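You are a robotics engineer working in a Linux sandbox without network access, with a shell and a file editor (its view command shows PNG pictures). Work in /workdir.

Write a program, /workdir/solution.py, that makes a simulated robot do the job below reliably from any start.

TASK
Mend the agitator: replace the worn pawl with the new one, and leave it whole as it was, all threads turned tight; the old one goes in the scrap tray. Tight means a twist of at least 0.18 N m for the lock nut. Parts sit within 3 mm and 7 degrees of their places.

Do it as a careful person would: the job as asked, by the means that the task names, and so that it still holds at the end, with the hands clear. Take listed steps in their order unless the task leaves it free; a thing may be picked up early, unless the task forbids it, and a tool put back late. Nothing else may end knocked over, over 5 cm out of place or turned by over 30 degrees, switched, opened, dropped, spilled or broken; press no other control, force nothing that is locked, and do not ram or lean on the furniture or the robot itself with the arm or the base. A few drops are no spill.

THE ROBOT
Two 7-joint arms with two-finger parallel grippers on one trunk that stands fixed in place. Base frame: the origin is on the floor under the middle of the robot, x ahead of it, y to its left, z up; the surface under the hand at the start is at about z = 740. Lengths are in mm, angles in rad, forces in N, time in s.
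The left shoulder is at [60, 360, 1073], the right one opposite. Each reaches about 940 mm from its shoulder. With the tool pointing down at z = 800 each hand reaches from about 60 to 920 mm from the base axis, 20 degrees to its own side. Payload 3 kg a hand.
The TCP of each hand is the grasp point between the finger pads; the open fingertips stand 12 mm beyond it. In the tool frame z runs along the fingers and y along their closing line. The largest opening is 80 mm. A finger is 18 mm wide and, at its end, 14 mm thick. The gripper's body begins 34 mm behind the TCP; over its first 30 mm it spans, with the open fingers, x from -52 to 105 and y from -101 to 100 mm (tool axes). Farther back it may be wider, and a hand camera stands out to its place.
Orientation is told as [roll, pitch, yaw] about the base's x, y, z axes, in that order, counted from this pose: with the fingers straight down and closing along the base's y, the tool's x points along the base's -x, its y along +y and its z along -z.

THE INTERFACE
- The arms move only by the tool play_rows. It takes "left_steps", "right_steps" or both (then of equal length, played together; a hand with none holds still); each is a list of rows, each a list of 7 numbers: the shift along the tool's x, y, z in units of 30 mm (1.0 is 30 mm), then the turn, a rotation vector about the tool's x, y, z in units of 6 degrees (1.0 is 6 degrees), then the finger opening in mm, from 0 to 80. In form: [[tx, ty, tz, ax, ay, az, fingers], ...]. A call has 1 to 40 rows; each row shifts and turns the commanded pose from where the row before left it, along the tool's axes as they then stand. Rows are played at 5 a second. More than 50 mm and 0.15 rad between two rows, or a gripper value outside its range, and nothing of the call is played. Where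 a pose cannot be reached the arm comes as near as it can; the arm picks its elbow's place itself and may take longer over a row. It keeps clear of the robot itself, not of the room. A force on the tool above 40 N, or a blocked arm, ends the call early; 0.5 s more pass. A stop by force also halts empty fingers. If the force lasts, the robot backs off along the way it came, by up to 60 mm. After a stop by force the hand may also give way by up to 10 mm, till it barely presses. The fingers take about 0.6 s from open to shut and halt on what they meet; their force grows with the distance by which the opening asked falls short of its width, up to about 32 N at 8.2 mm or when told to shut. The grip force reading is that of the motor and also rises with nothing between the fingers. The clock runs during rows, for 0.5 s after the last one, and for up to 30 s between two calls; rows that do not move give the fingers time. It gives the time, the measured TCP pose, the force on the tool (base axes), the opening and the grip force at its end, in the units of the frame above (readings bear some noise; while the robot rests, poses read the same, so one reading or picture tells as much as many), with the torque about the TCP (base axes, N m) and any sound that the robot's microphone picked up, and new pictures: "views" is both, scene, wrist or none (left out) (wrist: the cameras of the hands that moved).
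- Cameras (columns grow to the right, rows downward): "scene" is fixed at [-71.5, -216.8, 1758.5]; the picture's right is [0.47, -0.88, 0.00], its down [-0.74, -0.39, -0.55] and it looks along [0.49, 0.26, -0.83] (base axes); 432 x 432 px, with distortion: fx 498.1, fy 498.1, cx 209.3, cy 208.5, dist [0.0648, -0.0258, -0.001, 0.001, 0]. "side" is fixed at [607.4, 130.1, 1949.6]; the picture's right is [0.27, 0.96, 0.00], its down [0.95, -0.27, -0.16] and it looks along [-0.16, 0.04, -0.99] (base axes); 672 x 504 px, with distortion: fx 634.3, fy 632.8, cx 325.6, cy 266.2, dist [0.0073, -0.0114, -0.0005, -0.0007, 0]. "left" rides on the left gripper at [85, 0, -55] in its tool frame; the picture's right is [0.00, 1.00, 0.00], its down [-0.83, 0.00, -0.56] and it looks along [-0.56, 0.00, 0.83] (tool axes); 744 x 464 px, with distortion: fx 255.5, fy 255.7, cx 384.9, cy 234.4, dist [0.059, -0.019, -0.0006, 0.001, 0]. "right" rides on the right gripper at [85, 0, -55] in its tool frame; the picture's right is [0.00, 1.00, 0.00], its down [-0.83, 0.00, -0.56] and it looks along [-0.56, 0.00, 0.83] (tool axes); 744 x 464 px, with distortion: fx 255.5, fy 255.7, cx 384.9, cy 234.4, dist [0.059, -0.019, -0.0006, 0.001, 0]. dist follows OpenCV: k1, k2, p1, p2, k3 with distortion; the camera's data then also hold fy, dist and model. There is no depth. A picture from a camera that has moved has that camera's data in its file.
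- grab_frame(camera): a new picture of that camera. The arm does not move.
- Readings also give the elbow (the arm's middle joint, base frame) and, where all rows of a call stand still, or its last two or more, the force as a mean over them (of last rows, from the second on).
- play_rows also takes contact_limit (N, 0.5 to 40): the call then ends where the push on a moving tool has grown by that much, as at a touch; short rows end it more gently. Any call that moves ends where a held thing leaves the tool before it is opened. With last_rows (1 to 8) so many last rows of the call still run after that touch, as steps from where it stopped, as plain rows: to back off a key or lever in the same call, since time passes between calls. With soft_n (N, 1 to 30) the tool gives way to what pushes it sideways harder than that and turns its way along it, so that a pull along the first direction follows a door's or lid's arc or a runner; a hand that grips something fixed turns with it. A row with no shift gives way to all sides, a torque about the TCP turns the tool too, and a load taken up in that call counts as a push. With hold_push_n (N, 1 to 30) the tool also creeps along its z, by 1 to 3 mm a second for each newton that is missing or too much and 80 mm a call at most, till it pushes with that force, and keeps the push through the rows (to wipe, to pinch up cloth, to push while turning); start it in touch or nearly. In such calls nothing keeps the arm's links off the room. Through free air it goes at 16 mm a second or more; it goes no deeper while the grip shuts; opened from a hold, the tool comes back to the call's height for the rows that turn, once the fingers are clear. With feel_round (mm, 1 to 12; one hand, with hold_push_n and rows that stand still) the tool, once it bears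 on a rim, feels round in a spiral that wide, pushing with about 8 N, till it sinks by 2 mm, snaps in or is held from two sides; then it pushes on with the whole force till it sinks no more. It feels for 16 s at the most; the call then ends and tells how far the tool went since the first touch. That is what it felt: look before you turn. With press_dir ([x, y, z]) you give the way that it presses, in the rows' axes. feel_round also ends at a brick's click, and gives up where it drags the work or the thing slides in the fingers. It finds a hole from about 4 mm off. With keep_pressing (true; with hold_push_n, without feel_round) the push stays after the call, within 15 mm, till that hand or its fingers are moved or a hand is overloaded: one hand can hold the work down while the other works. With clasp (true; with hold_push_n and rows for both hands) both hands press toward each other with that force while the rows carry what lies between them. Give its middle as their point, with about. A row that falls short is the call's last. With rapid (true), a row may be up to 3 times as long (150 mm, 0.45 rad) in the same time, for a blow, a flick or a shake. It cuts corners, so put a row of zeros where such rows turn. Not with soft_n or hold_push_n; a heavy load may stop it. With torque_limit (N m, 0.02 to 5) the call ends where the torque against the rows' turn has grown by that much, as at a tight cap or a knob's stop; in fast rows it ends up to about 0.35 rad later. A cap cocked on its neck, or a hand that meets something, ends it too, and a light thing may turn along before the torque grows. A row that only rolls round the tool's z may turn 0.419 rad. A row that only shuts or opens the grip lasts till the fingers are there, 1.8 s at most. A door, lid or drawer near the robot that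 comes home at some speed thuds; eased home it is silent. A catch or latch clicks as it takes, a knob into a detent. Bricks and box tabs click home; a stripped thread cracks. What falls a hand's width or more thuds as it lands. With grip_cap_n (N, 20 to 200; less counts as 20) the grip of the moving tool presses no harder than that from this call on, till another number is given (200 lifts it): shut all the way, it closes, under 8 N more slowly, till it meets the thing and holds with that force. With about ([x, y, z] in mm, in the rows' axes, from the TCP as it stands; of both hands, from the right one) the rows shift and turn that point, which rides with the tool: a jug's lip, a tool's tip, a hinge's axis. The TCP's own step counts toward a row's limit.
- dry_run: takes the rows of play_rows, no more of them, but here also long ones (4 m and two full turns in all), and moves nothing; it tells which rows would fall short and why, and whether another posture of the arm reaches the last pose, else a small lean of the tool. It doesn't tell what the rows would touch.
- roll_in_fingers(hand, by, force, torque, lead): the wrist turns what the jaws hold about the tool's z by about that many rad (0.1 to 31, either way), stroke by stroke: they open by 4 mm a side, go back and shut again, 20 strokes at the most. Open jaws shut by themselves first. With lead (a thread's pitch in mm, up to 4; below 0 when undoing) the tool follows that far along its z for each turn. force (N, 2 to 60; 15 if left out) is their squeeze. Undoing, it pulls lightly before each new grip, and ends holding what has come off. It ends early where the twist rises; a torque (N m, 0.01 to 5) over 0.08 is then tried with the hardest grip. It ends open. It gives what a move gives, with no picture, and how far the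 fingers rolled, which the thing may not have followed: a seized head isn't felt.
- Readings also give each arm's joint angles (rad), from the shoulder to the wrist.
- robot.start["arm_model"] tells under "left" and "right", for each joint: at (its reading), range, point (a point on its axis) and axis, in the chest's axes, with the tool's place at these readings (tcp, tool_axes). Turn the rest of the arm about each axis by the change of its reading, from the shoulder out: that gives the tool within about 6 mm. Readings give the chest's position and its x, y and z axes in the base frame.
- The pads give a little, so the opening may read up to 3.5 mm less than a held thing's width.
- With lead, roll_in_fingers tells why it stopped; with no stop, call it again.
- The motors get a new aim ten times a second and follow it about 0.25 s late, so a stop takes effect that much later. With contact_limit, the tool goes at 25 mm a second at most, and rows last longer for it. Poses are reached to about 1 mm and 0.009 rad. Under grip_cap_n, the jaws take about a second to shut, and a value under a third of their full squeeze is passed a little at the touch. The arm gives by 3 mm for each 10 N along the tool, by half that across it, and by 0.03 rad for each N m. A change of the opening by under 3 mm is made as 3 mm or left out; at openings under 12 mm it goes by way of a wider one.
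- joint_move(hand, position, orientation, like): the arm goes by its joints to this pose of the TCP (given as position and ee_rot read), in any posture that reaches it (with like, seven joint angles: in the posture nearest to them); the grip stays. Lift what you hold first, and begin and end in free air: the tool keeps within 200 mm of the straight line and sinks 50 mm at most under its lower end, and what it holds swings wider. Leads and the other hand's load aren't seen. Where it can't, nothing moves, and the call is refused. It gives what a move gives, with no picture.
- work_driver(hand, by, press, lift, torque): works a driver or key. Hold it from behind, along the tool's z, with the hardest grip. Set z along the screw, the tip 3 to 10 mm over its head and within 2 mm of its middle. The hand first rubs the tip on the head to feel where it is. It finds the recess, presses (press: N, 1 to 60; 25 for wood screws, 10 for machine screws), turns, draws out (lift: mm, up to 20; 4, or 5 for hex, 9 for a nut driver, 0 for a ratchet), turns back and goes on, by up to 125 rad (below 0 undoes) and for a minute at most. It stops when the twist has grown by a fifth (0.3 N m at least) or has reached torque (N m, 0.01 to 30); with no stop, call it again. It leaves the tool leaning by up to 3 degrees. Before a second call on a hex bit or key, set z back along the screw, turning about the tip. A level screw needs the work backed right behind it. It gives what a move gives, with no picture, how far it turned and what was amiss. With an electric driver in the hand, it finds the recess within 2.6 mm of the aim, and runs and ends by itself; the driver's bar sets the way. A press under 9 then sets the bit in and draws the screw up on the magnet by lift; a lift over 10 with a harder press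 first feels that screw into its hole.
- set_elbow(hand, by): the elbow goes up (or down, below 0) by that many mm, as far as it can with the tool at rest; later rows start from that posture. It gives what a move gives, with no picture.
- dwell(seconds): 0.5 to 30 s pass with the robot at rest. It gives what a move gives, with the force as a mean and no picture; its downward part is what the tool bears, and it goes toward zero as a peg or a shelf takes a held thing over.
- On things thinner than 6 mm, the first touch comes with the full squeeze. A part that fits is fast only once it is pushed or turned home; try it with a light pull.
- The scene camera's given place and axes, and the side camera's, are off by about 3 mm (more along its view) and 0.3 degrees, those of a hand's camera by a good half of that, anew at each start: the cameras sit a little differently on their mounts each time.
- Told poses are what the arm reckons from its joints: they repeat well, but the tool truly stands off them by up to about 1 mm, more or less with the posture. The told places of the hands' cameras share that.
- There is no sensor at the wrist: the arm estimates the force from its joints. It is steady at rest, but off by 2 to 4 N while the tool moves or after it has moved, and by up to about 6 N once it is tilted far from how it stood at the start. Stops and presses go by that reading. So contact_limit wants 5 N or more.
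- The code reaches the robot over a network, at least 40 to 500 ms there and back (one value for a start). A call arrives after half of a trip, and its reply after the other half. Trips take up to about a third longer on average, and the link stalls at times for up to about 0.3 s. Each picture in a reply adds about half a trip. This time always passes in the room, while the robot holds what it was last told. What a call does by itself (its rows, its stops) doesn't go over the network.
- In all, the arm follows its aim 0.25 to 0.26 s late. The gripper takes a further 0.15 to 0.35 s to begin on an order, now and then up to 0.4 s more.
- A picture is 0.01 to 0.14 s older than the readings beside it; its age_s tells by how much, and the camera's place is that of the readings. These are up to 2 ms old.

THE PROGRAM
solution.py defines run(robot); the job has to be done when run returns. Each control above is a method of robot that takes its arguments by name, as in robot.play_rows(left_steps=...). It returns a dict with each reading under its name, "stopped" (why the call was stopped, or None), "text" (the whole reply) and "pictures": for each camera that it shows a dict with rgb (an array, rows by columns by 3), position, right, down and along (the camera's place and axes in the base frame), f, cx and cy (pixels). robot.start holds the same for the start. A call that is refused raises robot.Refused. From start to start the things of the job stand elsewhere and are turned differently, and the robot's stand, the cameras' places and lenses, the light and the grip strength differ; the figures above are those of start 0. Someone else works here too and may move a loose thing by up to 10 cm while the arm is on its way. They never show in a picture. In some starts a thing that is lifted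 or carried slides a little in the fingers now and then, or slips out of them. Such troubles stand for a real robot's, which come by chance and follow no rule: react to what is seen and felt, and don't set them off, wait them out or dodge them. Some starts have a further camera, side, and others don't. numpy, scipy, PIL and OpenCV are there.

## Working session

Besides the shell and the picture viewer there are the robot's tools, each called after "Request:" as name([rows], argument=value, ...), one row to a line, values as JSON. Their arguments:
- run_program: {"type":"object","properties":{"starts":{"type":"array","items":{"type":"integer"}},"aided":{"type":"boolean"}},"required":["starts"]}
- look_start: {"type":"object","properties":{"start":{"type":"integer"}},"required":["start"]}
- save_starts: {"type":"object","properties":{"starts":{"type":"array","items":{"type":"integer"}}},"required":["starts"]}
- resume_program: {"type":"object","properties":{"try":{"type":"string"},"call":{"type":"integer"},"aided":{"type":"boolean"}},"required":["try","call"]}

Start 0 reads:
t: 0.0
left_position: [474.2, 267.2, 1214.6]
left_ee_rot: [0.0, 0.0, 0.0]
left_force: [0.1, 0.2, 0.2]
left_moment: [-0.02, 0.03, -0.01]
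left_gripper_width: 80.0
left_grasp_force: 0.1
left_joint angles: [0.075, -0.429, 0.119, 2.14, 0.049, 1.429, 0.175]
left_elbow: [2.0, 354.9, 1394.0]
right_position: [650.4, -179.6, 1162.1]
right_ee_rot: [0.0, 0.0, 0.002]
right_force: [0.2, -0.1, 0.0]
right_moment: [0.01, 0.01, 0.01]
right_gripper_width: 80.0
right_grasp_force: 0.2
right_joint angles: [0.222, 0.176, 0.082, 1.607, -0.016, 1.358, 0.305]
right_elbow: [192.0, -322.9, 1370.0]
chest position: [0.2, -0.1, 1073.1]
chest axes: [[1.0, 0.0004, 0.0], [-0.0004, 1.0, 0.0], [0.0, 0.0, 1.0]]
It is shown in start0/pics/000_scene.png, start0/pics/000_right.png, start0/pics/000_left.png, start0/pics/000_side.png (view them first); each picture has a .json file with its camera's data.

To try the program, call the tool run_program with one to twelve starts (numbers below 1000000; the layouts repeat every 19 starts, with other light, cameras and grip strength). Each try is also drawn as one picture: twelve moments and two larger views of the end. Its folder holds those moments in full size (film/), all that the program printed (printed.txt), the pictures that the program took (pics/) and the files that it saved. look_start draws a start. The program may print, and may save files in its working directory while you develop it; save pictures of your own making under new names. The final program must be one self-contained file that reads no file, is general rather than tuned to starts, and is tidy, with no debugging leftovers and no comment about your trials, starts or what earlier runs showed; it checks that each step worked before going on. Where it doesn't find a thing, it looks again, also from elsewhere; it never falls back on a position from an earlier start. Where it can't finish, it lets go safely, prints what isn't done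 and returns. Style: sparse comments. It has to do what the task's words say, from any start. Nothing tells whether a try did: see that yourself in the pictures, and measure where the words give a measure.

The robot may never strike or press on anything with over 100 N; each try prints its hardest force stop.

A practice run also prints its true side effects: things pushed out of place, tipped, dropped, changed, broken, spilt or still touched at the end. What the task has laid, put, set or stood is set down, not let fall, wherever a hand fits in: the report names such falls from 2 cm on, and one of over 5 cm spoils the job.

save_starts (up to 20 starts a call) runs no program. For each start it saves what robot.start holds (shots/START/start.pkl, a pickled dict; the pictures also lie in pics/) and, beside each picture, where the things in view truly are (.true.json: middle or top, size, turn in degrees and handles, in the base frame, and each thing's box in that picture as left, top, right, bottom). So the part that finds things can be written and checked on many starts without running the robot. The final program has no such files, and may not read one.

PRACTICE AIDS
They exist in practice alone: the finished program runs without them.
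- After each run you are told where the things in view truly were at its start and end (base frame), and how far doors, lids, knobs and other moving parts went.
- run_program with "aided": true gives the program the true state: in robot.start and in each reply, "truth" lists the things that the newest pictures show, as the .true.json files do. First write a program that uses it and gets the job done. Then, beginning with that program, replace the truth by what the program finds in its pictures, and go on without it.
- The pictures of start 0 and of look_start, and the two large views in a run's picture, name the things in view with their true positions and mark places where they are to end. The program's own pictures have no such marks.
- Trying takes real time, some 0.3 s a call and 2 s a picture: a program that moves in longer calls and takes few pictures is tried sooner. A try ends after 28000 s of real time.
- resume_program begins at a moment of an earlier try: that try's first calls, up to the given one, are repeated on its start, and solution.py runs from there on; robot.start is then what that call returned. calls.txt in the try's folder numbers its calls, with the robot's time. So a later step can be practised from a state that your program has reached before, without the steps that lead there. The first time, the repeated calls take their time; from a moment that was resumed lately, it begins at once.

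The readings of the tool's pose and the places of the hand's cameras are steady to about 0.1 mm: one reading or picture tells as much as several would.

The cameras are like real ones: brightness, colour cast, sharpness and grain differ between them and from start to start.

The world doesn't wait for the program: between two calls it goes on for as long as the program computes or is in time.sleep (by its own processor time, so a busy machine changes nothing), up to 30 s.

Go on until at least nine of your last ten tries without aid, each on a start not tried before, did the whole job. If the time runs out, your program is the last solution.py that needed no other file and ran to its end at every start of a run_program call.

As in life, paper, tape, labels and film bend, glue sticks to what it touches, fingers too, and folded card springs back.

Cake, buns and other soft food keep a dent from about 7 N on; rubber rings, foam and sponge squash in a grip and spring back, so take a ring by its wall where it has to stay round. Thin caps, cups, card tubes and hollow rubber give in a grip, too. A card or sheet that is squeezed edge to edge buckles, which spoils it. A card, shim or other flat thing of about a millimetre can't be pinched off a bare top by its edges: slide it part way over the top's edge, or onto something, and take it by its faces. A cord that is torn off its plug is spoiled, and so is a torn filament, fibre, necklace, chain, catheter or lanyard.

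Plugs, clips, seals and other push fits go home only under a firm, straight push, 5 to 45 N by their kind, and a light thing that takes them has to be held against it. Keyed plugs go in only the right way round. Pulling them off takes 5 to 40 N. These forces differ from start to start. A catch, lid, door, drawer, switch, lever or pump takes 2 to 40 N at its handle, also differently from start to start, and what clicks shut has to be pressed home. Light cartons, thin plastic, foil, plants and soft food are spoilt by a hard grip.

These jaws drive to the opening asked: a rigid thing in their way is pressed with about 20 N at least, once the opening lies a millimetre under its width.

```bash
cd /workdir; ls -laR . | head -50; cat start0/pics/*.json; nproc; free -g; python3 -V; pip list 2>/dev/null
```

```text
.:
total 16
drwxr-xr-x  4 agent agent 4096 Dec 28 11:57 .
drwxr-xr-x 22 root  root  4096 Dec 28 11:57 ..
drwxr-xr-x  2 agent agent 4096 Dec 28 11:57 pics
drwxr-xr-x  3 agent agent 4096 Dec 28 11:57 start0

./pics:
total 8
drwxr-xr-x 2 agent agent 4096 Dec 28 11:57 .
drwxr-xr-x 4 agent agent 4096 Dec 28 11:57 ..

./start0:
total 12
drwxr-xr-x 3 agent agent 4096 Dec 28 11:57 .
drwxr-xr-x 4 agent agent 4096 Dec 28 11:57 ..
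drwxr-xr-x 2 agent agent 4096 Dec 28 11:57 pics

./start0/pics:
total 1800
drwxr-xr-x 2 agent agent   4096 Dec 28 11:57 .
drwxr-xr-x 3 agent agent   4096 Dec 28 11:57 ..
-rw-r--r-- 1 agent agent    267 Jan  1  1970 000_left.json
-rw-r--r-- 1 agent agent 497795 Jan  1  1970 000_left.png
-rw-r--r-- 1 agent agent    271 Jan  1  1970 000_right.json
-rw-r--r-- 1 agent agent 547095 Jan  1  1970 000_right.png
-rw-r--r-- 1 agent agent    273 Jan  1  1970 000_scene.json
-rw-r--r-- 1 agent agent 263914 Jan  1  1970 000_scene.png
-rw-r--r-- 1 agent agent    274 Jan  1  1970 000_side.json
-rw-r--r-- 1 agent agent 503121 Jan  1  1970 000_side.png
{"position": [388.2, 266.5, 1270.1], "right": [0.0002, 1.0, -0.0006], "down": [0.827, 0.0001, 0.5623], "along": [0.5623, -0.0006, -0.827], "f": 255.5, "cx": 384.9, "cy": 234.4, "fy": 255.7, "dist": [0.059, -0.019, -0.0006, 0.001, 0], "model": "radial", "age_s": 0.07}{"position": [565.4, -179.7, 1216.2], "right": [-0.0015, 1.0, -0.0013], "down": [0.8268, 0.002, 0.5624], "along": [0.5624, -0.0002, -0.8268], "f": 255.5, "cx": 384.9, "cy": 234.4, "fy": 255.7, "dist": [0.059, -0.019, -0.0006, 0.001, 0], "model": "radial", "age_s": 0.078}{"position": [-71.5, -216.8, 1758.5], "right": [0.4659, -0.8849, 0.0], "down": [-0.7375, -0.3882, -0.5526], "along": [0.489, 0.2575, -0.8334], "f": 498.1, "cx": 209.3, "cy": 208.5, "fy": 498.1, "dist": [0.0648, -0.0258, -0.001, 0.001, 0], "model": "radial", "age_s": 0.093}{"position": [607.4, 130.1, 1949.6], "right": [0.269, 0.9631, 0.0], "down": [0.9503, -0.2655, -0.1627], "along": [-0.1567, 0.0438, -0.9867], "f": 634.3, "cx": 325.6, "cy": 266.2, "fy": 632.8, "dist": [0.0073, -0.0114, -0.0005, -0.0007, 0], "model": "radial", "age_s": 0.094}2
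               total        used        free      shared  buff/cache   available
Mem:               3           0           3           0           0           3
Swap:              0           0           0
Python 3.13.15
```

View /workdir/start0/pics/000_scene.png

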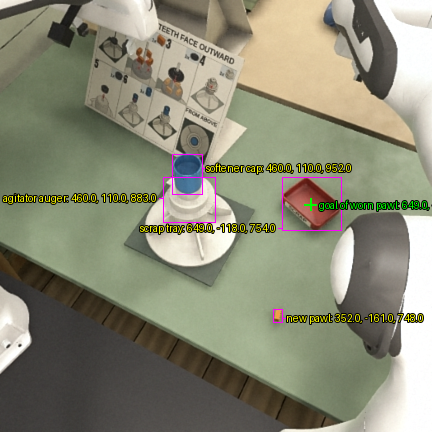

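View /workdir/start0/pics/000_right.png

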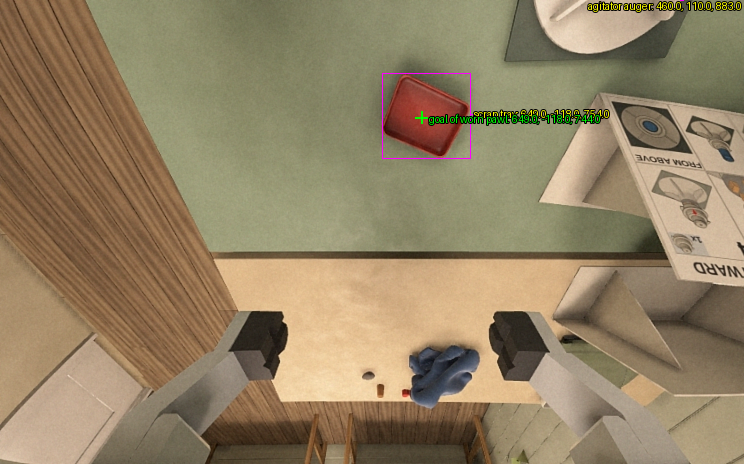

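View /workdir/start0/pics/000_left.png

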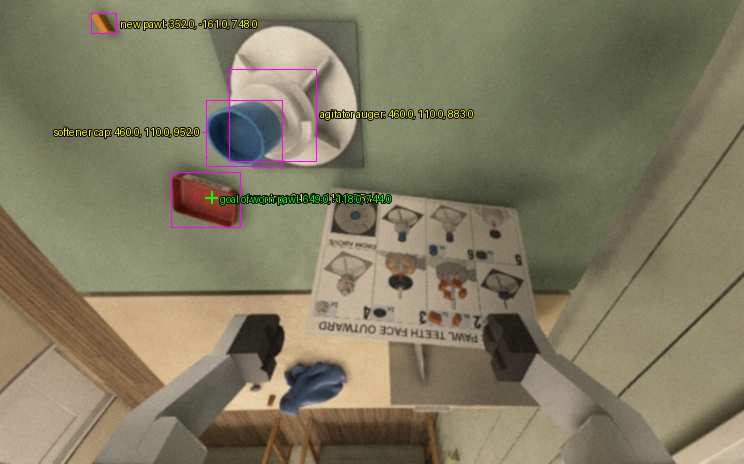

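View /workdir/start0/pics/000_side.png

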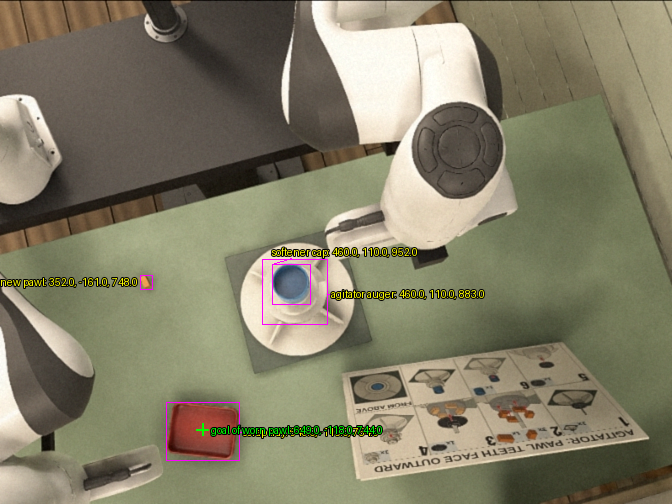

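Request:
save_starts(starts=[0,1,2,3,4,5,6,7,8,9,10,11,12,13,14,15,16,17,18])

```text
shots/0: start.pkl, pics/000_scene.true.json, pics/000_right.true.json, pics/000_left.true.json, pics/000_side.true.json
shots/1: start.pkl, pics/000_scene.true.json, pics/000_right.true.json, pics/000_left.true.json, pics/000_side.true.json
shots/2: start.pkl, pics/000_scene.true.json, pics/000_right.true.json, pics/000_left.true.json, pics/000_side.true.json
shots/3: start.pkl, pics/000_scene.true.json, pics/000_right.true.json, pics/000_left.true.json, pics/000_side.true.json
shots/4: start.pkl, pics/000_scene.true.json, pics/000_right.true.json, pics/000_left.true.json, pics/000_side.true.json
shots/5: start.pkl, pics/000_scene.true.json, pics/000_right.true.json, pics/000_left.true.json, pics/000_side.true.json
shots/6: start.pkl, pics/000_scene.true.json, pics/000_right.true.json, pics/000_left.true.json, pics/000_side.true.json
shots/7: start.pkl, pics/000_scene.true.json, pics/000_right.true.json, pics/000_left.true.json, pics/000_side.true.json
shots/8: start.pkl, pics/000_scene.true.json, pics/000_right.true.json, pics/000_left.true.json, pics/000_side.true.json
shots/9: start.pkl, pics/000_scene.true.json, pics/000_right.true.json, pics/000_left.true.json, pics/000_side.true.json
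shots/10: start.pkl, pics/000_scene.true.json, pics/000_right.true.json, pics/000_left.true.json, pics/000_side.true.json
shots/11: start.pkl, pics/000_scene.true.json, pics/000_right.true.json, pics/000_left.true.json, pics/000_side.true.json
shots/12: start.pkl, pics/000_scene.true.json, pics/000_right.true.json, pics/000_left.true.json, pics/000_side.true.json
shots/13: start.pkl, pics/000_scene.true.json, pics/000_right.true.json, pics/000_left.true.json, pics/000_side.true.json
shots/14: start.pkl, pics/000_scene.true.json, pics/000_right.true.json, pics/000_left.true.json, pics/000_side.true.json
shots/15: start.pkl, pics/000_scene.true.json, pics/000_right.true.json, pics/000_left.true.json, pics/000_side.true.json
shots/16: start.pkl, pics/000_scene.true.json, pics/000_right.true.json, pics/000_left.true.json, pics/000_side.true.json
shots/17: start.pkl, pics/000_scene.true.json, pics/000_right.true.json, pics/000_left.true.json, pics/000_side.true.json
shots/18: start.pkl, pics/000_scene.true.json, pics/000_right.true.json, pics/000_left.true.json, pics/000_side.true.json
```

```bash
cd /workdir; ls shots/0/pics; cat shots/0/pics/000_scene.true.json; echo; python3 -c "
import pickle,numpy as np
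d=pickle.load(open('shots/0/start.pkl','rb'))
for k,v in d.items():
    if k=='pictures':
        for c,p in v.items(): print(c,{a:(b if a!='rgb' else b.shape) for a,b in p.items()})
    else: print(k,v)
"
python3 - <<'E'
import json,pickle
for s in range(19):
    T={}
    for c in ['scene','left','right','side']:
        try: j=json.load(open(f'/workdir/shots/{s}/pics/000_{c}.true.json'))
        except: continue
        for t in (j if isinstance(j,list) else j.get('things',j)):
            T[t['name']]={k:v for k,v in t.items() if k not in('box','name')}
    d=pickle.load(open(f'/workdir/shots/{s}/start.pkl','rb'))
    print(s,d['left_position'],d['right_position'],d['chest position'])
    for k,v in T.items(): print('   ',k,v)
E
```

```text
000_left.json
000_left.png
000_left.true.json
000_right.json
000_right.png
000_right.true.json
000_scene.json
000_scene.png
000_scene.true.json
000_side.json
000_side.png
000_side.true.json
{"time_s": 0.0, "things": [{"name": "new pawl", "centre": [352.0, -161.0, 748.0], "size": [12.0, 22.0, 17.0], "yaw": -77.0, "tilt": 0, "foot_top_z": [740.0, 757.0], "box": [273, 309, 282, 322]}, {"name": "agitator auger", "centre": [460.0, 110.0, 883.0], "size": [112.0, 112.0, 92.0], "yaw": -90.0, "tilt": 0, "foot_top_z": [837.0, 929.0], "box": [163, 177, 215, 222]}, {"name": "softener cap", "centre": [460.0, 110.0, 952.0], "size": [58.0, 56.0, 61.0], "yaw": -90.0, "tilt": 0, "foot_top_z": [921.0, 982.0], "box": [172, 154, 202, 194]}, {"name": "scrap tray", "top": [649.0, -118.0, 744.0], "size": [106.0, 76.0], "yaw": -112.0}, {"name": "scrap tray", "centre": [649.0, -118.0, 754.0], "size": [120.0, 90.0, 28.0], "yaw": -112.0, "tilt": 0, "foot_top_z": [740.0, 768.0], "box": [282, 177, 341, 230]}]}
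stopped None
text t: 0.0
left_position: [474.2, 267.2, 1214.6]
left_ee_rot: [0.0, 0.0, 0.0]
left_force: [0.1, 0.2, 0.2]
left_moment: [-0.02, 0.03, -0.01]
left_gripper_width: 80.0
left_grasp_force: 0.1
left_joint angles: [0.075, -0.429, 0.119, 2.14, 0.049, 1.429, 0.175]
left_elbow: [2.0, 354.9, 1394.0]
right_position: [650.4, -179.6, 1162.1]
right_ee_rot: [0.0, 0.0, 0.002]
right_force: [0.2, -0.1, 0.0]
right_moment: [0.01, 0.01, 0.01]
right_gripper_width: 80.0
right_grasp_force: 0.2
right_joint angles: [0.222, 0.176, 0.082, 1.607, -0.016, 1.358, 0.305]
right_elbow: [192.0, -322.9, 1370.0]
chest position: [0.2, -0.1, 1073.1]
chest axes: [[1.0, 0.0004, 0.0], [-0.0004, 1.0, 0.0], [0.0, 0.0, 1.0]]
t 0.0
left_position [474.2, 267.2, 1214.6]
left_ee_rot [0.0, 0.0, 0.0]
left_force [0.1, 0.2, 0.2]
left_moment [-0.02, 0.03, -0.01]
left_gripper_width 80.0
left_grasp_force 0.1
left_joint angles [0.075, -0.429, 0.119, 2.14, 0.049, 1.429, 0.175]
left_elbow [2.0, 354.9, 1394.0]
right_position [650.4, -179.6, 1162.1]
right_ee_rot [0.0, 0.0, 0.002]
right_force [0.2, -0.1, 0.0]
right_moment [0.01, 0.01, 0.01]
right_gripper_width 80.0
right_grasp_force 0.2
right_joint angles [0.222, 0.176, 0.082, 1.607, -0.016, 1.358, 0.305]
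right_elbow [192.0, -322.9, 1370.0]
chest position [0.2, -0.1, 1073.1]
chest axes [[1.0, 0.0004, 0.0], [-0.0004, 1.0, 0.0], [0.0, 0.0, 1.0]]
scene {'position': array([ -71.5, -216.8, 1758.5]), 'right': array([ 0.4659, -0.8849,  0.    ]), 'down': array([-0.7375, -0.3882, -0.5526]), 'along': array([ 0.489 ,  0.2575, -0.8334]), 'f': 498.1, 'cx': 209.3, 'cy': 208.5, 'fy': 498.1, 'dist': array([ 0.0648, -0.0258, -0.001 ,  0.001 ,  0.    ]), 'model': 'radial', 'age_s': 0.093, 'rgb': (432, 432, 3)}
right {'position': array([ 565.4, -179.7, 1216.2]), 'right': array([-0.0015,  1.    , -0.0013]), 'down': array([0.8268, 0.002 , 0.5624]), 'along': array([ 5.624e-01, -2.000e-04, -8.268e-01]), 'f': 255.5, 'cx': 384.9, 'cy': 234.4, 'fy': 255.7, 'dist': array([ 0.059 , -0.019 , -0.0006,  0.001 ,  0.    ]), 'model': 'radial', 'age_s': 0.078, 'rgb': (464, 744, 3)}
left {'position': array([ 388.2,  266.5, 1270.1]), 'right': array([ 2.e-04,  1.e+00, -6.e-04]), 'down': array([8.270e-01, 1.000e-04, 5.623e-01]), 'along': array([ 5.623e-01, -6.000e-04, -8.270e-01]), 'f': 255.5, 'cx': 384.9, 'cy': 234.4, 'fy': 255.7, 'dist': array([ 0.059 , -0.019 , -0.0006,  0.001 ,  0.    ]), 'model': 'radial', 'age_s': 0.07, 'rgb': (464, 744, 3)}
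side {'position': array([ 607.4,  130.1, 1949.6]), 'right': array([0.269 , 0.9631, 0.    ]), 'down': array([ 0.9503, -0.2655, -0.1627]), 'along': array([-0.1567,  0.0438, -0.9867]), 'f': 634.3, 'cx': 325.6, 'cy': 266.2, 'fy': 632.8, 'dist': array([ 0.0073, -0.0114, -0.0005, -0.0007,  0.    ]), 'model': 'radial', 'age_s': 0.094, 'rgb': (504, 672, 3)}
arm_model {'left': {'at': [0.0747, -0.42918, 0.11781, 2.13925, 0.04887, 1.42873, 0.17506], 'range': [[-2.86234, 2.86234], [-1.72788, 1.72788], [-2.86234, 2.86234], [0.10472, 3.03687], [-2.86234, 2.86234], [-0.57596, 3.12414], [-3.64774, 2.07694]], 'point': [[60.0, 360.0, 0.0], [60.0, 360.0, 0.0], [-71.1, 369.8, 287.3], [2.4, 354.6, 321.4], [387.5, 282.4, 348.8], [387.5, 282.4, 348.8], [474.2, 267.1, 241.8]], 'axis': [[0.0, 0.0, -1.0], [0.0746, 0.9972, 0.0], [0.415, -0.0311, -0.9093], [0.1807, 0.9823, 0.0489], [-0.9749, 0.1723, 0.1413], [0.1741, 0.9847, 0.0005], [-0.0004, -0.0005, 1.0]], 'slides': [False, False, False, False, False, False, False], 'tcp': [474.3, 267.2, 141.8], 'tool_axes': [[-1.0, 0.0, -0.0004], [0.0, 1.0, 0.0005], [0.0004, 0.0005, -1.0]]}, 'right': {'at': [0.22235, 0.17628, 0.08186, 1.60815, -0.01518, 1.35752, 0.30473], 'range': [[-2.86234, 2.86234], [-1.72788, 1.72788], [-2.86234, 2.86234], [0.10472, 3.03687], [-2.86234, 2.86234], [-0.57596, 3.12414], [-3.64774, 2.07694]], 'point': [[60.0, -360.0, 0.0], [60.0, -360.0, 0.0], [114.0, -347.8, 311.1], [191.5, -323.3, 296.7], [566.4, -206.1, 296.2], [566.4, -206.1, 296.2], [650.3, -179.7, 189.2]], 'axis': [[0.0, 0.0, 1.0], [-0.2206, 0.9754, 0.0], [0.171, 0.0387, 0.9845], [-0.2984, 0.9543, 0.0143], [0.932, 0.2945, -0.2113], [-0.3015, 0.9535, -0.0006], [0.0005, -0.0004, -1.0]], 'slides': [False, False, False, False, False, False, False], 'tcp': [650.4, -179.7, 89.2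], 'tool_axes': [[-1.0, -0.0015, -0.0005], [-0.0015, 1.0, -0.0004], [0.0005, -0.0004, -1.0]]}}
0 [474.2, 267.2, 1214.6] [650.4, -179.6, 1162.1] [0.2, -0.1, 1073.1]
    new pawl {'centre': [352.0, -161.0, 748.0], 'size': [12.0, 22.0, 17.0], 'yaw': -77.0, 'tilt': 0, 'foot_top_z': [740.0, 757.0]}
    agitator auger {'centre': [460.0, 110.0, 883.0], 'size': [112.0, 112.0, 92.0], 'yaw': -90.0, 'tilt': 0, 'foot_top_z': [837.0, 929.0]}
    softener cap {'centre': [460.0, 110.0, 952.0], 'size': [58.0, 56.0, 61.0], 'yaw': -90.0, 'tilt': 0, 'foot_top_z': [921.0, 982.0]}
    scrap tray {'centre': [649.0, -118.0, 754.0], 'size': [120.0, 90.0, 28.0], 'yaw': -112.0, 'tilt': 0, 'foot_top_z': [740.0, 768.0]}
1 [465.3, 327.7, 1211.7] [584.7, -204.4, 1138.4] [-0.2, 0.1, 1072.9]
    new pawl {'centre': [565.0, -59.0, 748.0], 'size': [12.0, 22.0, 17.0], 'yaw': 7.0, 'tilt': 0, 'foot_top_z': [740.0, 757.0]}
    agitator auger {'centre': [660.0, 160.0, 883.0], 'size': [112.0, 112.0, 92.0], 'yaw': -90.0, 'tilt': 0, 'foot_top_z': [837.0, 929.0]}
    softener cap {'centre': [660.0, 160.0, 952.0], 'size': [58.0, 56.0, 61.0], 'yaw': -90.0, 'tilt': 0, 'foot_top_z': [921.0, 982.0]}
    scrap tray {'top': [861.0, -110.0, 744.0], 'size': [106.0, 76.0], 'yaw': -67.0}
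2 [475.7, 348.5, 1211.8] [644.1, -90.3, 1180.4] [-0.2, 0.0, 1072.9]
    new pawl {'centre': [460.0, 172.0, 748.0], 'size': [12.0, 22.0, 17.0], 'yaw': -27.0, 'tilt': 0, 'foot_top_z': [740.0, 757.0]}
    agitator auger {'centre': [660.0, 260.0, 883.0], 'size': [112.0, 112.0, 92.0], 'yaw': -90.0, 'tilt': 0, 'foot_top_z': [837.0, 929.0]}
    softener cap {'centre': [660.0, 260.0, 952.0], 'size': [58.0, 56.0, 61.0], 'yaw': -90.0, 'tilt': 0, 'foot_top_z': [921.0, 982.0]}
    scrap tray {'centre': [684.0, 23.0, 754.0], 'size': [120.0, 90.0, 28.0], 'yaw': -17.0, 'tilt': 0, 'foot_top_z': [740.0, 768.0]}
3 [525.1, 350.3, 1208.7] [625.3, -132.7, 1163.0] [0.2, -0.1, 1072.9]
    new pawl {'centre': [575.0, 1.0, 748.0], 'size': [12.0, 22.0, 17.0], 'yaw': 112.0, 'tilt': 0, 'foot_top_z': [740.0, 757.0]}
    agitator auger {'centre': [560.0, 160.0, 883.0], 'size': [112.0, 112.0, 92.0], 'yaw': -90.0, 'tilt': 0, 'foot_top_z': [837.0, 929.0]}
    softener cap {'centre': [560.0, 160.0, 952.0], 'size': [58.0, 56.0, 61.0], 'yaw': -90.0, 'tilt': 0, 'foot_top_z': [921.0, 982.0]}
    scrap tray {'centre': [503.0, -96.0, 754.0], 'size': [120.0, 90.0, 28.0], 'yaw': -84.0, 'tilt': 0, 'foot_top_z': [740.0, 768.0]}
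4 [433.6, 365.3, 1164.1] [601.9, -136.7, 1165.3] [0.2, -0.0, 1073.1]
    new pawl {'centre': [427.0, -99.0, 748.0], 'size': [12.0, 22.0, 17.0], 'yaw': 122.0, 'tilt': 0, 'foot_top_z': [740.0, 757.0]}
    agitator auger {'centre': [610.0, 210.0, 883.0], 'size': [112.0, 112.0, 92.0], 'yaw': -90.0, 'tilt': 0, 'foot_top_z': [837.0, 929.0]}
    softener cap {'centre': [610.0, 210.0, 952.0], 'size': [58.0, 56.0, 61.0], 'yaw': -90.0, 'tilt': 0, 'foot_top_z': [921.0, 982.0]}
    scrap tray {'centre': [677.0, -43.0, 754.0], 'size': [120.0, 90.0, 28.0], 'yaw': 119.0, 'tilt': 0, 'foot_top_z': [740.0, 768.0]}
5 [478.0, 280.1, 1149.3] [537.2, -79.4, 1141.3] [-0.0, -0.2, 1072.8]
    new pawl {'centre': [448.0, -94.0, 748.0], 'size': [12.0, 22.0, 17.0], 'yaw': -163.0, 'tilt': 0, 'foot_top_z': [740.0, 757.0]}
    agitator auger {'centre': [610.0, 210.0, 883.0], 'size': [112.0, 112.0, 92.0], 'yaw': -90.0, 'tilt': 0, 'foot_top_z': [837.0, 929.0]}
    softener cap {'centre': [610.0, 210.0, 952.0], 'size': [58.0, 56.0, 61.0], 'yaw': -90.0, 'tilt': 0, 'foot_top_z': [921.0, 982.0]}
    scrap tray {'centre': [632.0, -97.0, 754.0], 'size': [120.0, 90.0, 28.0], 'yaw': 65.0, 'tilt': 0, 'foot_top_z': [740.0, 768.0]}
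    agitator base {'centre': [610.0, 210.0, 847.0], 'size': [230.0, 230.0, 213.0], 'yaw': -90.0, 'tilt': 0, 'foot_top_z': [740.0, 953.0]}
6 [476.9, 392.1, 1151.7] [567.8, -107.8, 1237.8] [0.0, 0.1, 1073.1]
    new pawl {'centre': [580.0, 107.0, 748.0], 'size': [12.0, 22.0, 17.0], 'yaw': -48.0, 'tilt': 0, 'foot_top_z': [740.0, 757.0]}
    agitator auger {'centre': [610.0, 260.0, 883.0], 'size': [112.0, 112.0, 92.0], 'yaw': -90.0, 'tilt': 0, 'foot_top_z': [837.0, 929.0]}
    softener cap {'centre': [610.0, 260.0, 952.0], 'size': [58.0, 56.0, 61.0], 'yaw': -90.0, 'tilt': 0, 'foot_top_z': [921.0, 982.0]}
    scrap tray {'top': [590.0, -93.0, 744.0], 'size': [106.0, 76.0], 'yaw': -2.0}
    agitator base {'centre': [610.0, 260.0, 847.0], 'size': [230.0, 230.0, 213.0], 'yaw': -90.0, 'tilt': 0, 'foot_top_z': [740.0, 953.0]}
7 [414.3, 368.1, 1200.9] [521.7, 7.1, 1210.1] [0.0, -0.0, 1073.0]
    new pawl {'centre': [593.0, -22.0, 748.0], 'size': [12.0, 22.0, 17.0], 'yaw': -7.0, 'tilt': 0, 'foot_top_z': [740.0, 757.0]}
    agitator auger {'centre': [660.0, 310.0, 883.0], 'size': [112.0, 112.0, 92.0], 'yaw': -90.0, 'tilt': 0, 'foot_top_z': [837.0, 929.0]}
    softener cap {'centre': [660.0, 310.0, 952.0], 'size': [58.0, 56.0, 61.0], 'yaw': -90.0, 'tilt': 0, 'foot_top_z': [921.0, 982.0]}
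    scrap tray {'top': [727.0, 94.0, 744.0], 'size': [106.0, 76.0], 'yaw': -60.0}
8 [497.8, 312.6, 1223.2] [532.0, -107.7, 1187.2] [0.0, 0.1, 1073.0]
    new pawl {'centre': [820.0, 2.0, 748.0], 'size': [12.0, 22.0, 17.0], 'yaw': -148.0, 'tilt': 0, 'foot_top_z': [740.0, 757.0]}
    agitator auger {'centre': [760.0, 210.0, 883.0], 'size': [112.0, 112.0, 92.0], 'yaw': -90.0, 'tilt': 0, 'foot_top_z': [837.0, 929.0]}
    softener cap {'centre': [760.0, 210.0, 952.0], 'size': [58.0, 56.0, 61.0], 'yaw': -90.0, 'tilt': 0, 'foot_top_z': [921.0, 982.0]}
    scrap tray {'top': [706.0, -110.0, 744.0], 'size': [106.0, 76.0], 'yaw': -147.0}
9 [596.0, 329.9, 1161.3] [668.1, -132.4, 1165.1] [-0.0, 0.0, 1073.0]
    new pawl {'centre': [525.0, -64.0, 748.0], 'size': [12.0, 22.0, 17.0], 'yaw': 104.0, 'tilt': 0, 'foot_top_z': [740.0, 757.0]}
    agitator auger {'centre': [610.0, 160.0, 883.0], 'size': [112.0, 112.0, 92.0], 'yaw': -90.0, 'tilt': 0, 'foot_top_z': [837.0, 929.0]}
    softener cap {'centre': [610.0, 160.0, 952.0], 'size': [58.0, 56.0, 61.0], 'yaw': -90.0, 'tilt': 0, 'foot_top_z': [921.0, 982.0]}
    scrap tray {'centre': [684.0, -19.0, 754.0], 'size': [120.0, 90.0, 28.0], 'yaw': -180.0, 'tilt': 0, 'foot_top_z': [740.0, 768.0]}
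    agitator base {'centre': [610.0, 160.0, 847.0], 'size': [230.0, 230.0, 213.0], 'yaw': -90.0, 'tilt': 0, 'foot_top_z': [740.0, 953.0]}
10 [583.7, 313.7, 1186.2] [483.0, -198.0, 1150.9] [0.2, -0.2, 1073.1]
    new pawl {'centre': [573.0, -141.0, 748.0], 'size': [12.0, 22.0, 17.0], 'yaw': -61.0, 'tilt': 0, 'foot_top_z': [740.0, 757.0]}
    agitator auger {'centre': [760.0, 110.0, 883.0], 'size': [112.0, 112.0, 92.0], 'yaw': -90.0, 'tilt': 0, 'foot_top_z': [837.0, 929.0]}
    softener cap {'centre': [760.0, 110.0, 952.0], 'size': [58.0, 56.0, 61.0], 'yaw': -90.0, 'tilt': 0, 'foot_top_z': [921.0, 982.0]}
    scrap tray {'top': [823.0, -106.0, 744.0], 'size': [106.0, 76.0], 'yaw': 166.0}
11 [486.6, 403.9, 1217.2] [530.3, -110.7, 1138.7] [-0.0, 0.0, 1073.0]
    new pawl {'centre': [461.0, -107.0, 748.0], 'size': [12.0, 22.0, 17.0], 'yaw': -176.0, 'tilt': 0, 'foot_top_z': [740.0, 757.0]}
    agitator auger {'centre': [610.0, 210.0, 883.0], 'size': [112.0, 112.0, 92.0], 'yaw': -90.0, 'tilt': 0, 'foot_top_z': [837.0, 929.0]}
    softener cap {'centre': [610.0, 210.0, 952.0], 'size': [58.0, 56.0, 61.0], 'yaw': -90.0, 'tilt': 0, 'foot_top_z': [921.0, 982.0]}
    scrap tray {'centre': [725.0, -8.0, 754.0], 'size': [120.0, 90.0, 28.0], 'yaw': -167.0, 'tilt': 0, 'foot_top_z': [740.0, 768.0]}
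12 [436.7, 284.2, 1144.2] [651.6, -143.2, 1135.2] [0.2, 0.0, 1073.1]
    new pawl {'centre': [400.0, 72.0, 748.0], 'size': [12.0, 22.0, 17.0], 'yaw': -169.0, 'tilt': 0, 'foot_top_z': [740.0, 757.0]}
    agitator auger {'centre': [560.0, 110.0, 883.0], 'size': [112.0, 112.0, 92.0], 'yaw': -90.0, 'tilt': 0, 'foot_top_z': [837.0, 929.0]}
    softener cap {'centre': [560.0, 110.0, 952.0], 'size': [58.0, 56.0, 61.0], 'yaw': -90.0, 'tilt': 0, 'foot_top_z': [921.0, 982.0]}
    scrap tray {'centre': [561.0, -195.0, 754.0], 'size': [120.0, 90.0, 28.0], 'yaw': -99.0, 'tilt': 0, 'foot_top_z': [740.0, 768.0]}
    agitator base {'centre': [560.0, 110.0, 847.0], 'size': [230.0, 230.0, 213.0], 'yaw': -90.0, 'tilt': 0, 'foot_top_z': [740.0, 953.0]}
13 [476.5, 421.7, 1207.4] [557.6, -48.3, 1242.6] [-0.2, -0.1, 1073.0]
    new pawl {'centre': [672.0, -68.0, 748.0], 'size': [12.0, 22.0, 17.0], 'yaw': 157.0, 'tilt': 0, 'foot_top_z': [740.0, 757.0]}
    agitator auger {'centre': [660.0, 260.0, 883.0], 'size': [112.0, 112.0, 92.0], 'yaw': -90.0, 'tilt': 0, 'foot_top_z': [837.0, 929.0]}
    softener cap {'centre': [660.0, 260.0, 952.0], 'size': [58.0, 56.0, 61.0], 'yaw': -90.0, 'tilt': 0, 'foot_top_z': [921.0, 982.0]}
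    scrap tray {'top': [609.0, 76.0, 744.0], 'size': [106.0, 76.0], 'yaw': -169.0}
14 [534.5, 242.3, 1177.6] [663.7, -205.6, 1145.6] [0.1, 0.2, 1073.0]
    new pawl {'centre': [400.0, 110.0, 748.0], 'size': [12.0, 22.0, 17.0], 'yaw': 127.0, 'tilt': 0, 'foot_top_z': [740.0, 757.0]}
    agitator auger {'centre': [560.0, 110.0, 883.0], 'size': [112.0, 112.0, 92.0], 'yaw': -90.0, 'tilt': 0, 'foot_top_z': [837.0, 929.0]}
    softener cap {'centre': [560.0, 110.0, 952.0], 'size': [58.0, 56.0, 61.0], 'yaw': -90.0, 'tilt': 0, 'foot_top_z': [921.0, 982.0]}
    scrap tray {'centre': [493.0, -198.0, 754.0], 'size': [120.0, 90.0, 28.0], 'yaw': -52.0, 'tilt': 0, 'foot_top_z': [740.0, 768.0]}
    agitator base {'centre': [560.0, 110.0, 847.0], 'size': [230.0, 230.0, 213.0], 'yaw': -90.0, 'tilt': 0, 'foot_top_z': [740.0, 953.0]}
15 [515.0, 308.1, 1192.4] [508.6, -135.7, 1235.6] [0.1, 0.0, 1073.0]
    new pawl {'centre': [580.0, -94.0, 748.0], 'size': [12.0, 22.0, 17.0], 'yaw': -115.0, 'tilt': 0, 'foot_top_z': [740.0, 757.0]}
    agitator auger {'centre': [660.0, 210.0, 883.0], 'size': [112.0, 112.0, 92.0], 'yaw': -90.0, 'tilt': 0, 'foot_top_z': [837.0, 929.0]}
    softener cap {'centre': [660.0, 210.0, 952.0], 'size': [58.0, 56.0, 61.0], 'yaw': -90.0, 'tilt': 0, 'foot_top_z': [921.0, 982.0]}
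    scrap tray {'top': [678.0, -56.0, 744.0], 'size': [106.0, 76.0], 'yaw': -81.0}
16 [470.7, 350.8, 1161.5] [605.5, -96.5, 1214.5] [0.1, 0.1, 1072.8]
    new pawl {'centre': [423.0, -5.0, 748.0], 'size': [12.0, 22.0, 17.0], 'yaw': 131.0, 'tilt': 0, 'foot_top_z': [740.0, 757.0]}
    agitator auger {'centre': [510.0, 160.0, 883.0], 'size': [112.0, 112.0, 92.0], 'yaw': -90.0, 'tilt': 0, 'foot_top_z': [837.0, 929.0]}
    softener cap {'centre': [510.0, 160.0, 952.0], 'size': [58.0, 56.0, 61.0], 'yaw': -90.0, 'tilt': 0, 'foot_top_z': [921.0, 982.0]}
    scrap tray {'top': [479.0, -151.0, 744.0], 'size': [106.0, 76.0], 'yaw': -11.0}
    agitator base {'centre': [510.0, 160.0, 847.0], 'size': [230.0, 230.0, 213.0], 'yaw': -90.0, 'tilt': 0, 'foot_top_z': [740.0, 953.0]}
17 [567.8, 374.7, 1179.1] [563.5, -95.4, 1154.5] [-0.0, -0.1, 1072.9]
    new pawl {'centre': [338.0, -19.0, 748.0], 'size': [12.0, 22.0, 17.0], 'yaw': -95.0, 'tilt': 0, 'foot_top_z': [740.0, 757.0]}
    agitator auger {'centre': [510.0, 160.0, 883.0], 'size': [112.0, 112.0, 92.0], 'yaw': -90.0, 'tilt': 0, 'foot_top_z': [837.0, 929.0]}
    softener cap {'centre': [510.0, 160.0, 952.0], 'size': [58.0, 56.0, 61.0], 'yaw': -90.0, 'tilt': 0, 'foot_top_z': [921.0, 982.0]}
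    scrap tray {'centre': [515.0, -64.0, 754.0], 'size': [120.0, 90.0, 28.0], 'yaw': -170.0, 'tilt': 0, 'foot_top_z': [740.0, 768.0]}
    leaflet {'centre': [780.0, 552.0, 873.0], 'size': [420.0, 193.0, 265.0], 'yaw': -83.0, 'tilt': 0, 'foot_top_z': [740.0, 1005.0]}
18 [483.1, 214.7, 1172.0] [634.5, -238.5, 1140.2] [-0.1, -0.2, 1073.1]
    new pawl {'centre': [602.0, -135.0, 748.0], 'size': [12.0, 22.0, 17.0], 'yaw': -130.0, 'tilt': 0, 'foot_top_z': [740.0, 757.0]}
    agitator auger {'centre': [660.0, 110.0, 883.0], 'size': [112.0, 112.0, 92.0], 'yaw': -90.0, 'tilt': 0, 'foot_top_z': [837.0, 929.0]}
    softener cap {'centre': [660.0, 110.0, 952.0], 'size': [58.0, 56.0, 61.0], 'yaw': -90.0, 'tilt': 0, 'foot_top_z': [921.0, 982.0]}
    scrap tray {'centre': [772.0, -157.0, 754.0], 'size': [120.0, 90.0, 28.0], 'yaw': -64.0, 'tilt': 0, 'foot_top_z': [740.0, 768.0]}
    agitator base {'centre': [660.0, 110.0, 847.0], 'size': [230.0, 230.0, 213.0], 'yaw': -90.0, 'tilt': 0, 'foot_top_z': [740.0, 953.0]}
```

```bash
cd /workdir; mkdir -p v; cat > mont.py <<'E'
import sys,cv2,numpy as np
def mont(files,out,cols,scale=1.0,crop=None):
    ims=[]
    for f in files:
        im=cv2.imread(f) if isinstance(f,str) else f
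        if crop: im=im[crop[1]:crop[3],crop[0]:crop[2]]
        if scale!=1: im=cv2.resize(im,None,fx=scale,fy=scale,interpolation=cv2.INTER_CUBIC if scale>1 else cv2.INTER_AREA)
        ims.append(im)
    h=max(i.shape[0] for i in ims);w=max(i.shape[1] for i in ims)
    rows=(len(ims)+cols-1)//cols
    M=np.zeros((rows*h,cols*w,3),np.uint8)
    for k,i in enumerate(ims): M[k//cols*h:k//cols*h+i.shape[0],k%cols*w:k%cols*w+i.shape[1]]=i
    cv2.imwrite(out,M)
E
python3 -c "
from mont import *
mont([f'shots/{s}/pics/000_scene.png' for s in range(19)],'v/scenes.png',5,0.9)
mont([f'shots/{s}/pics/000_left.png' for s in range(12)],'v/lefts.png',3,0.8)
"
```

```text
(no output)
```

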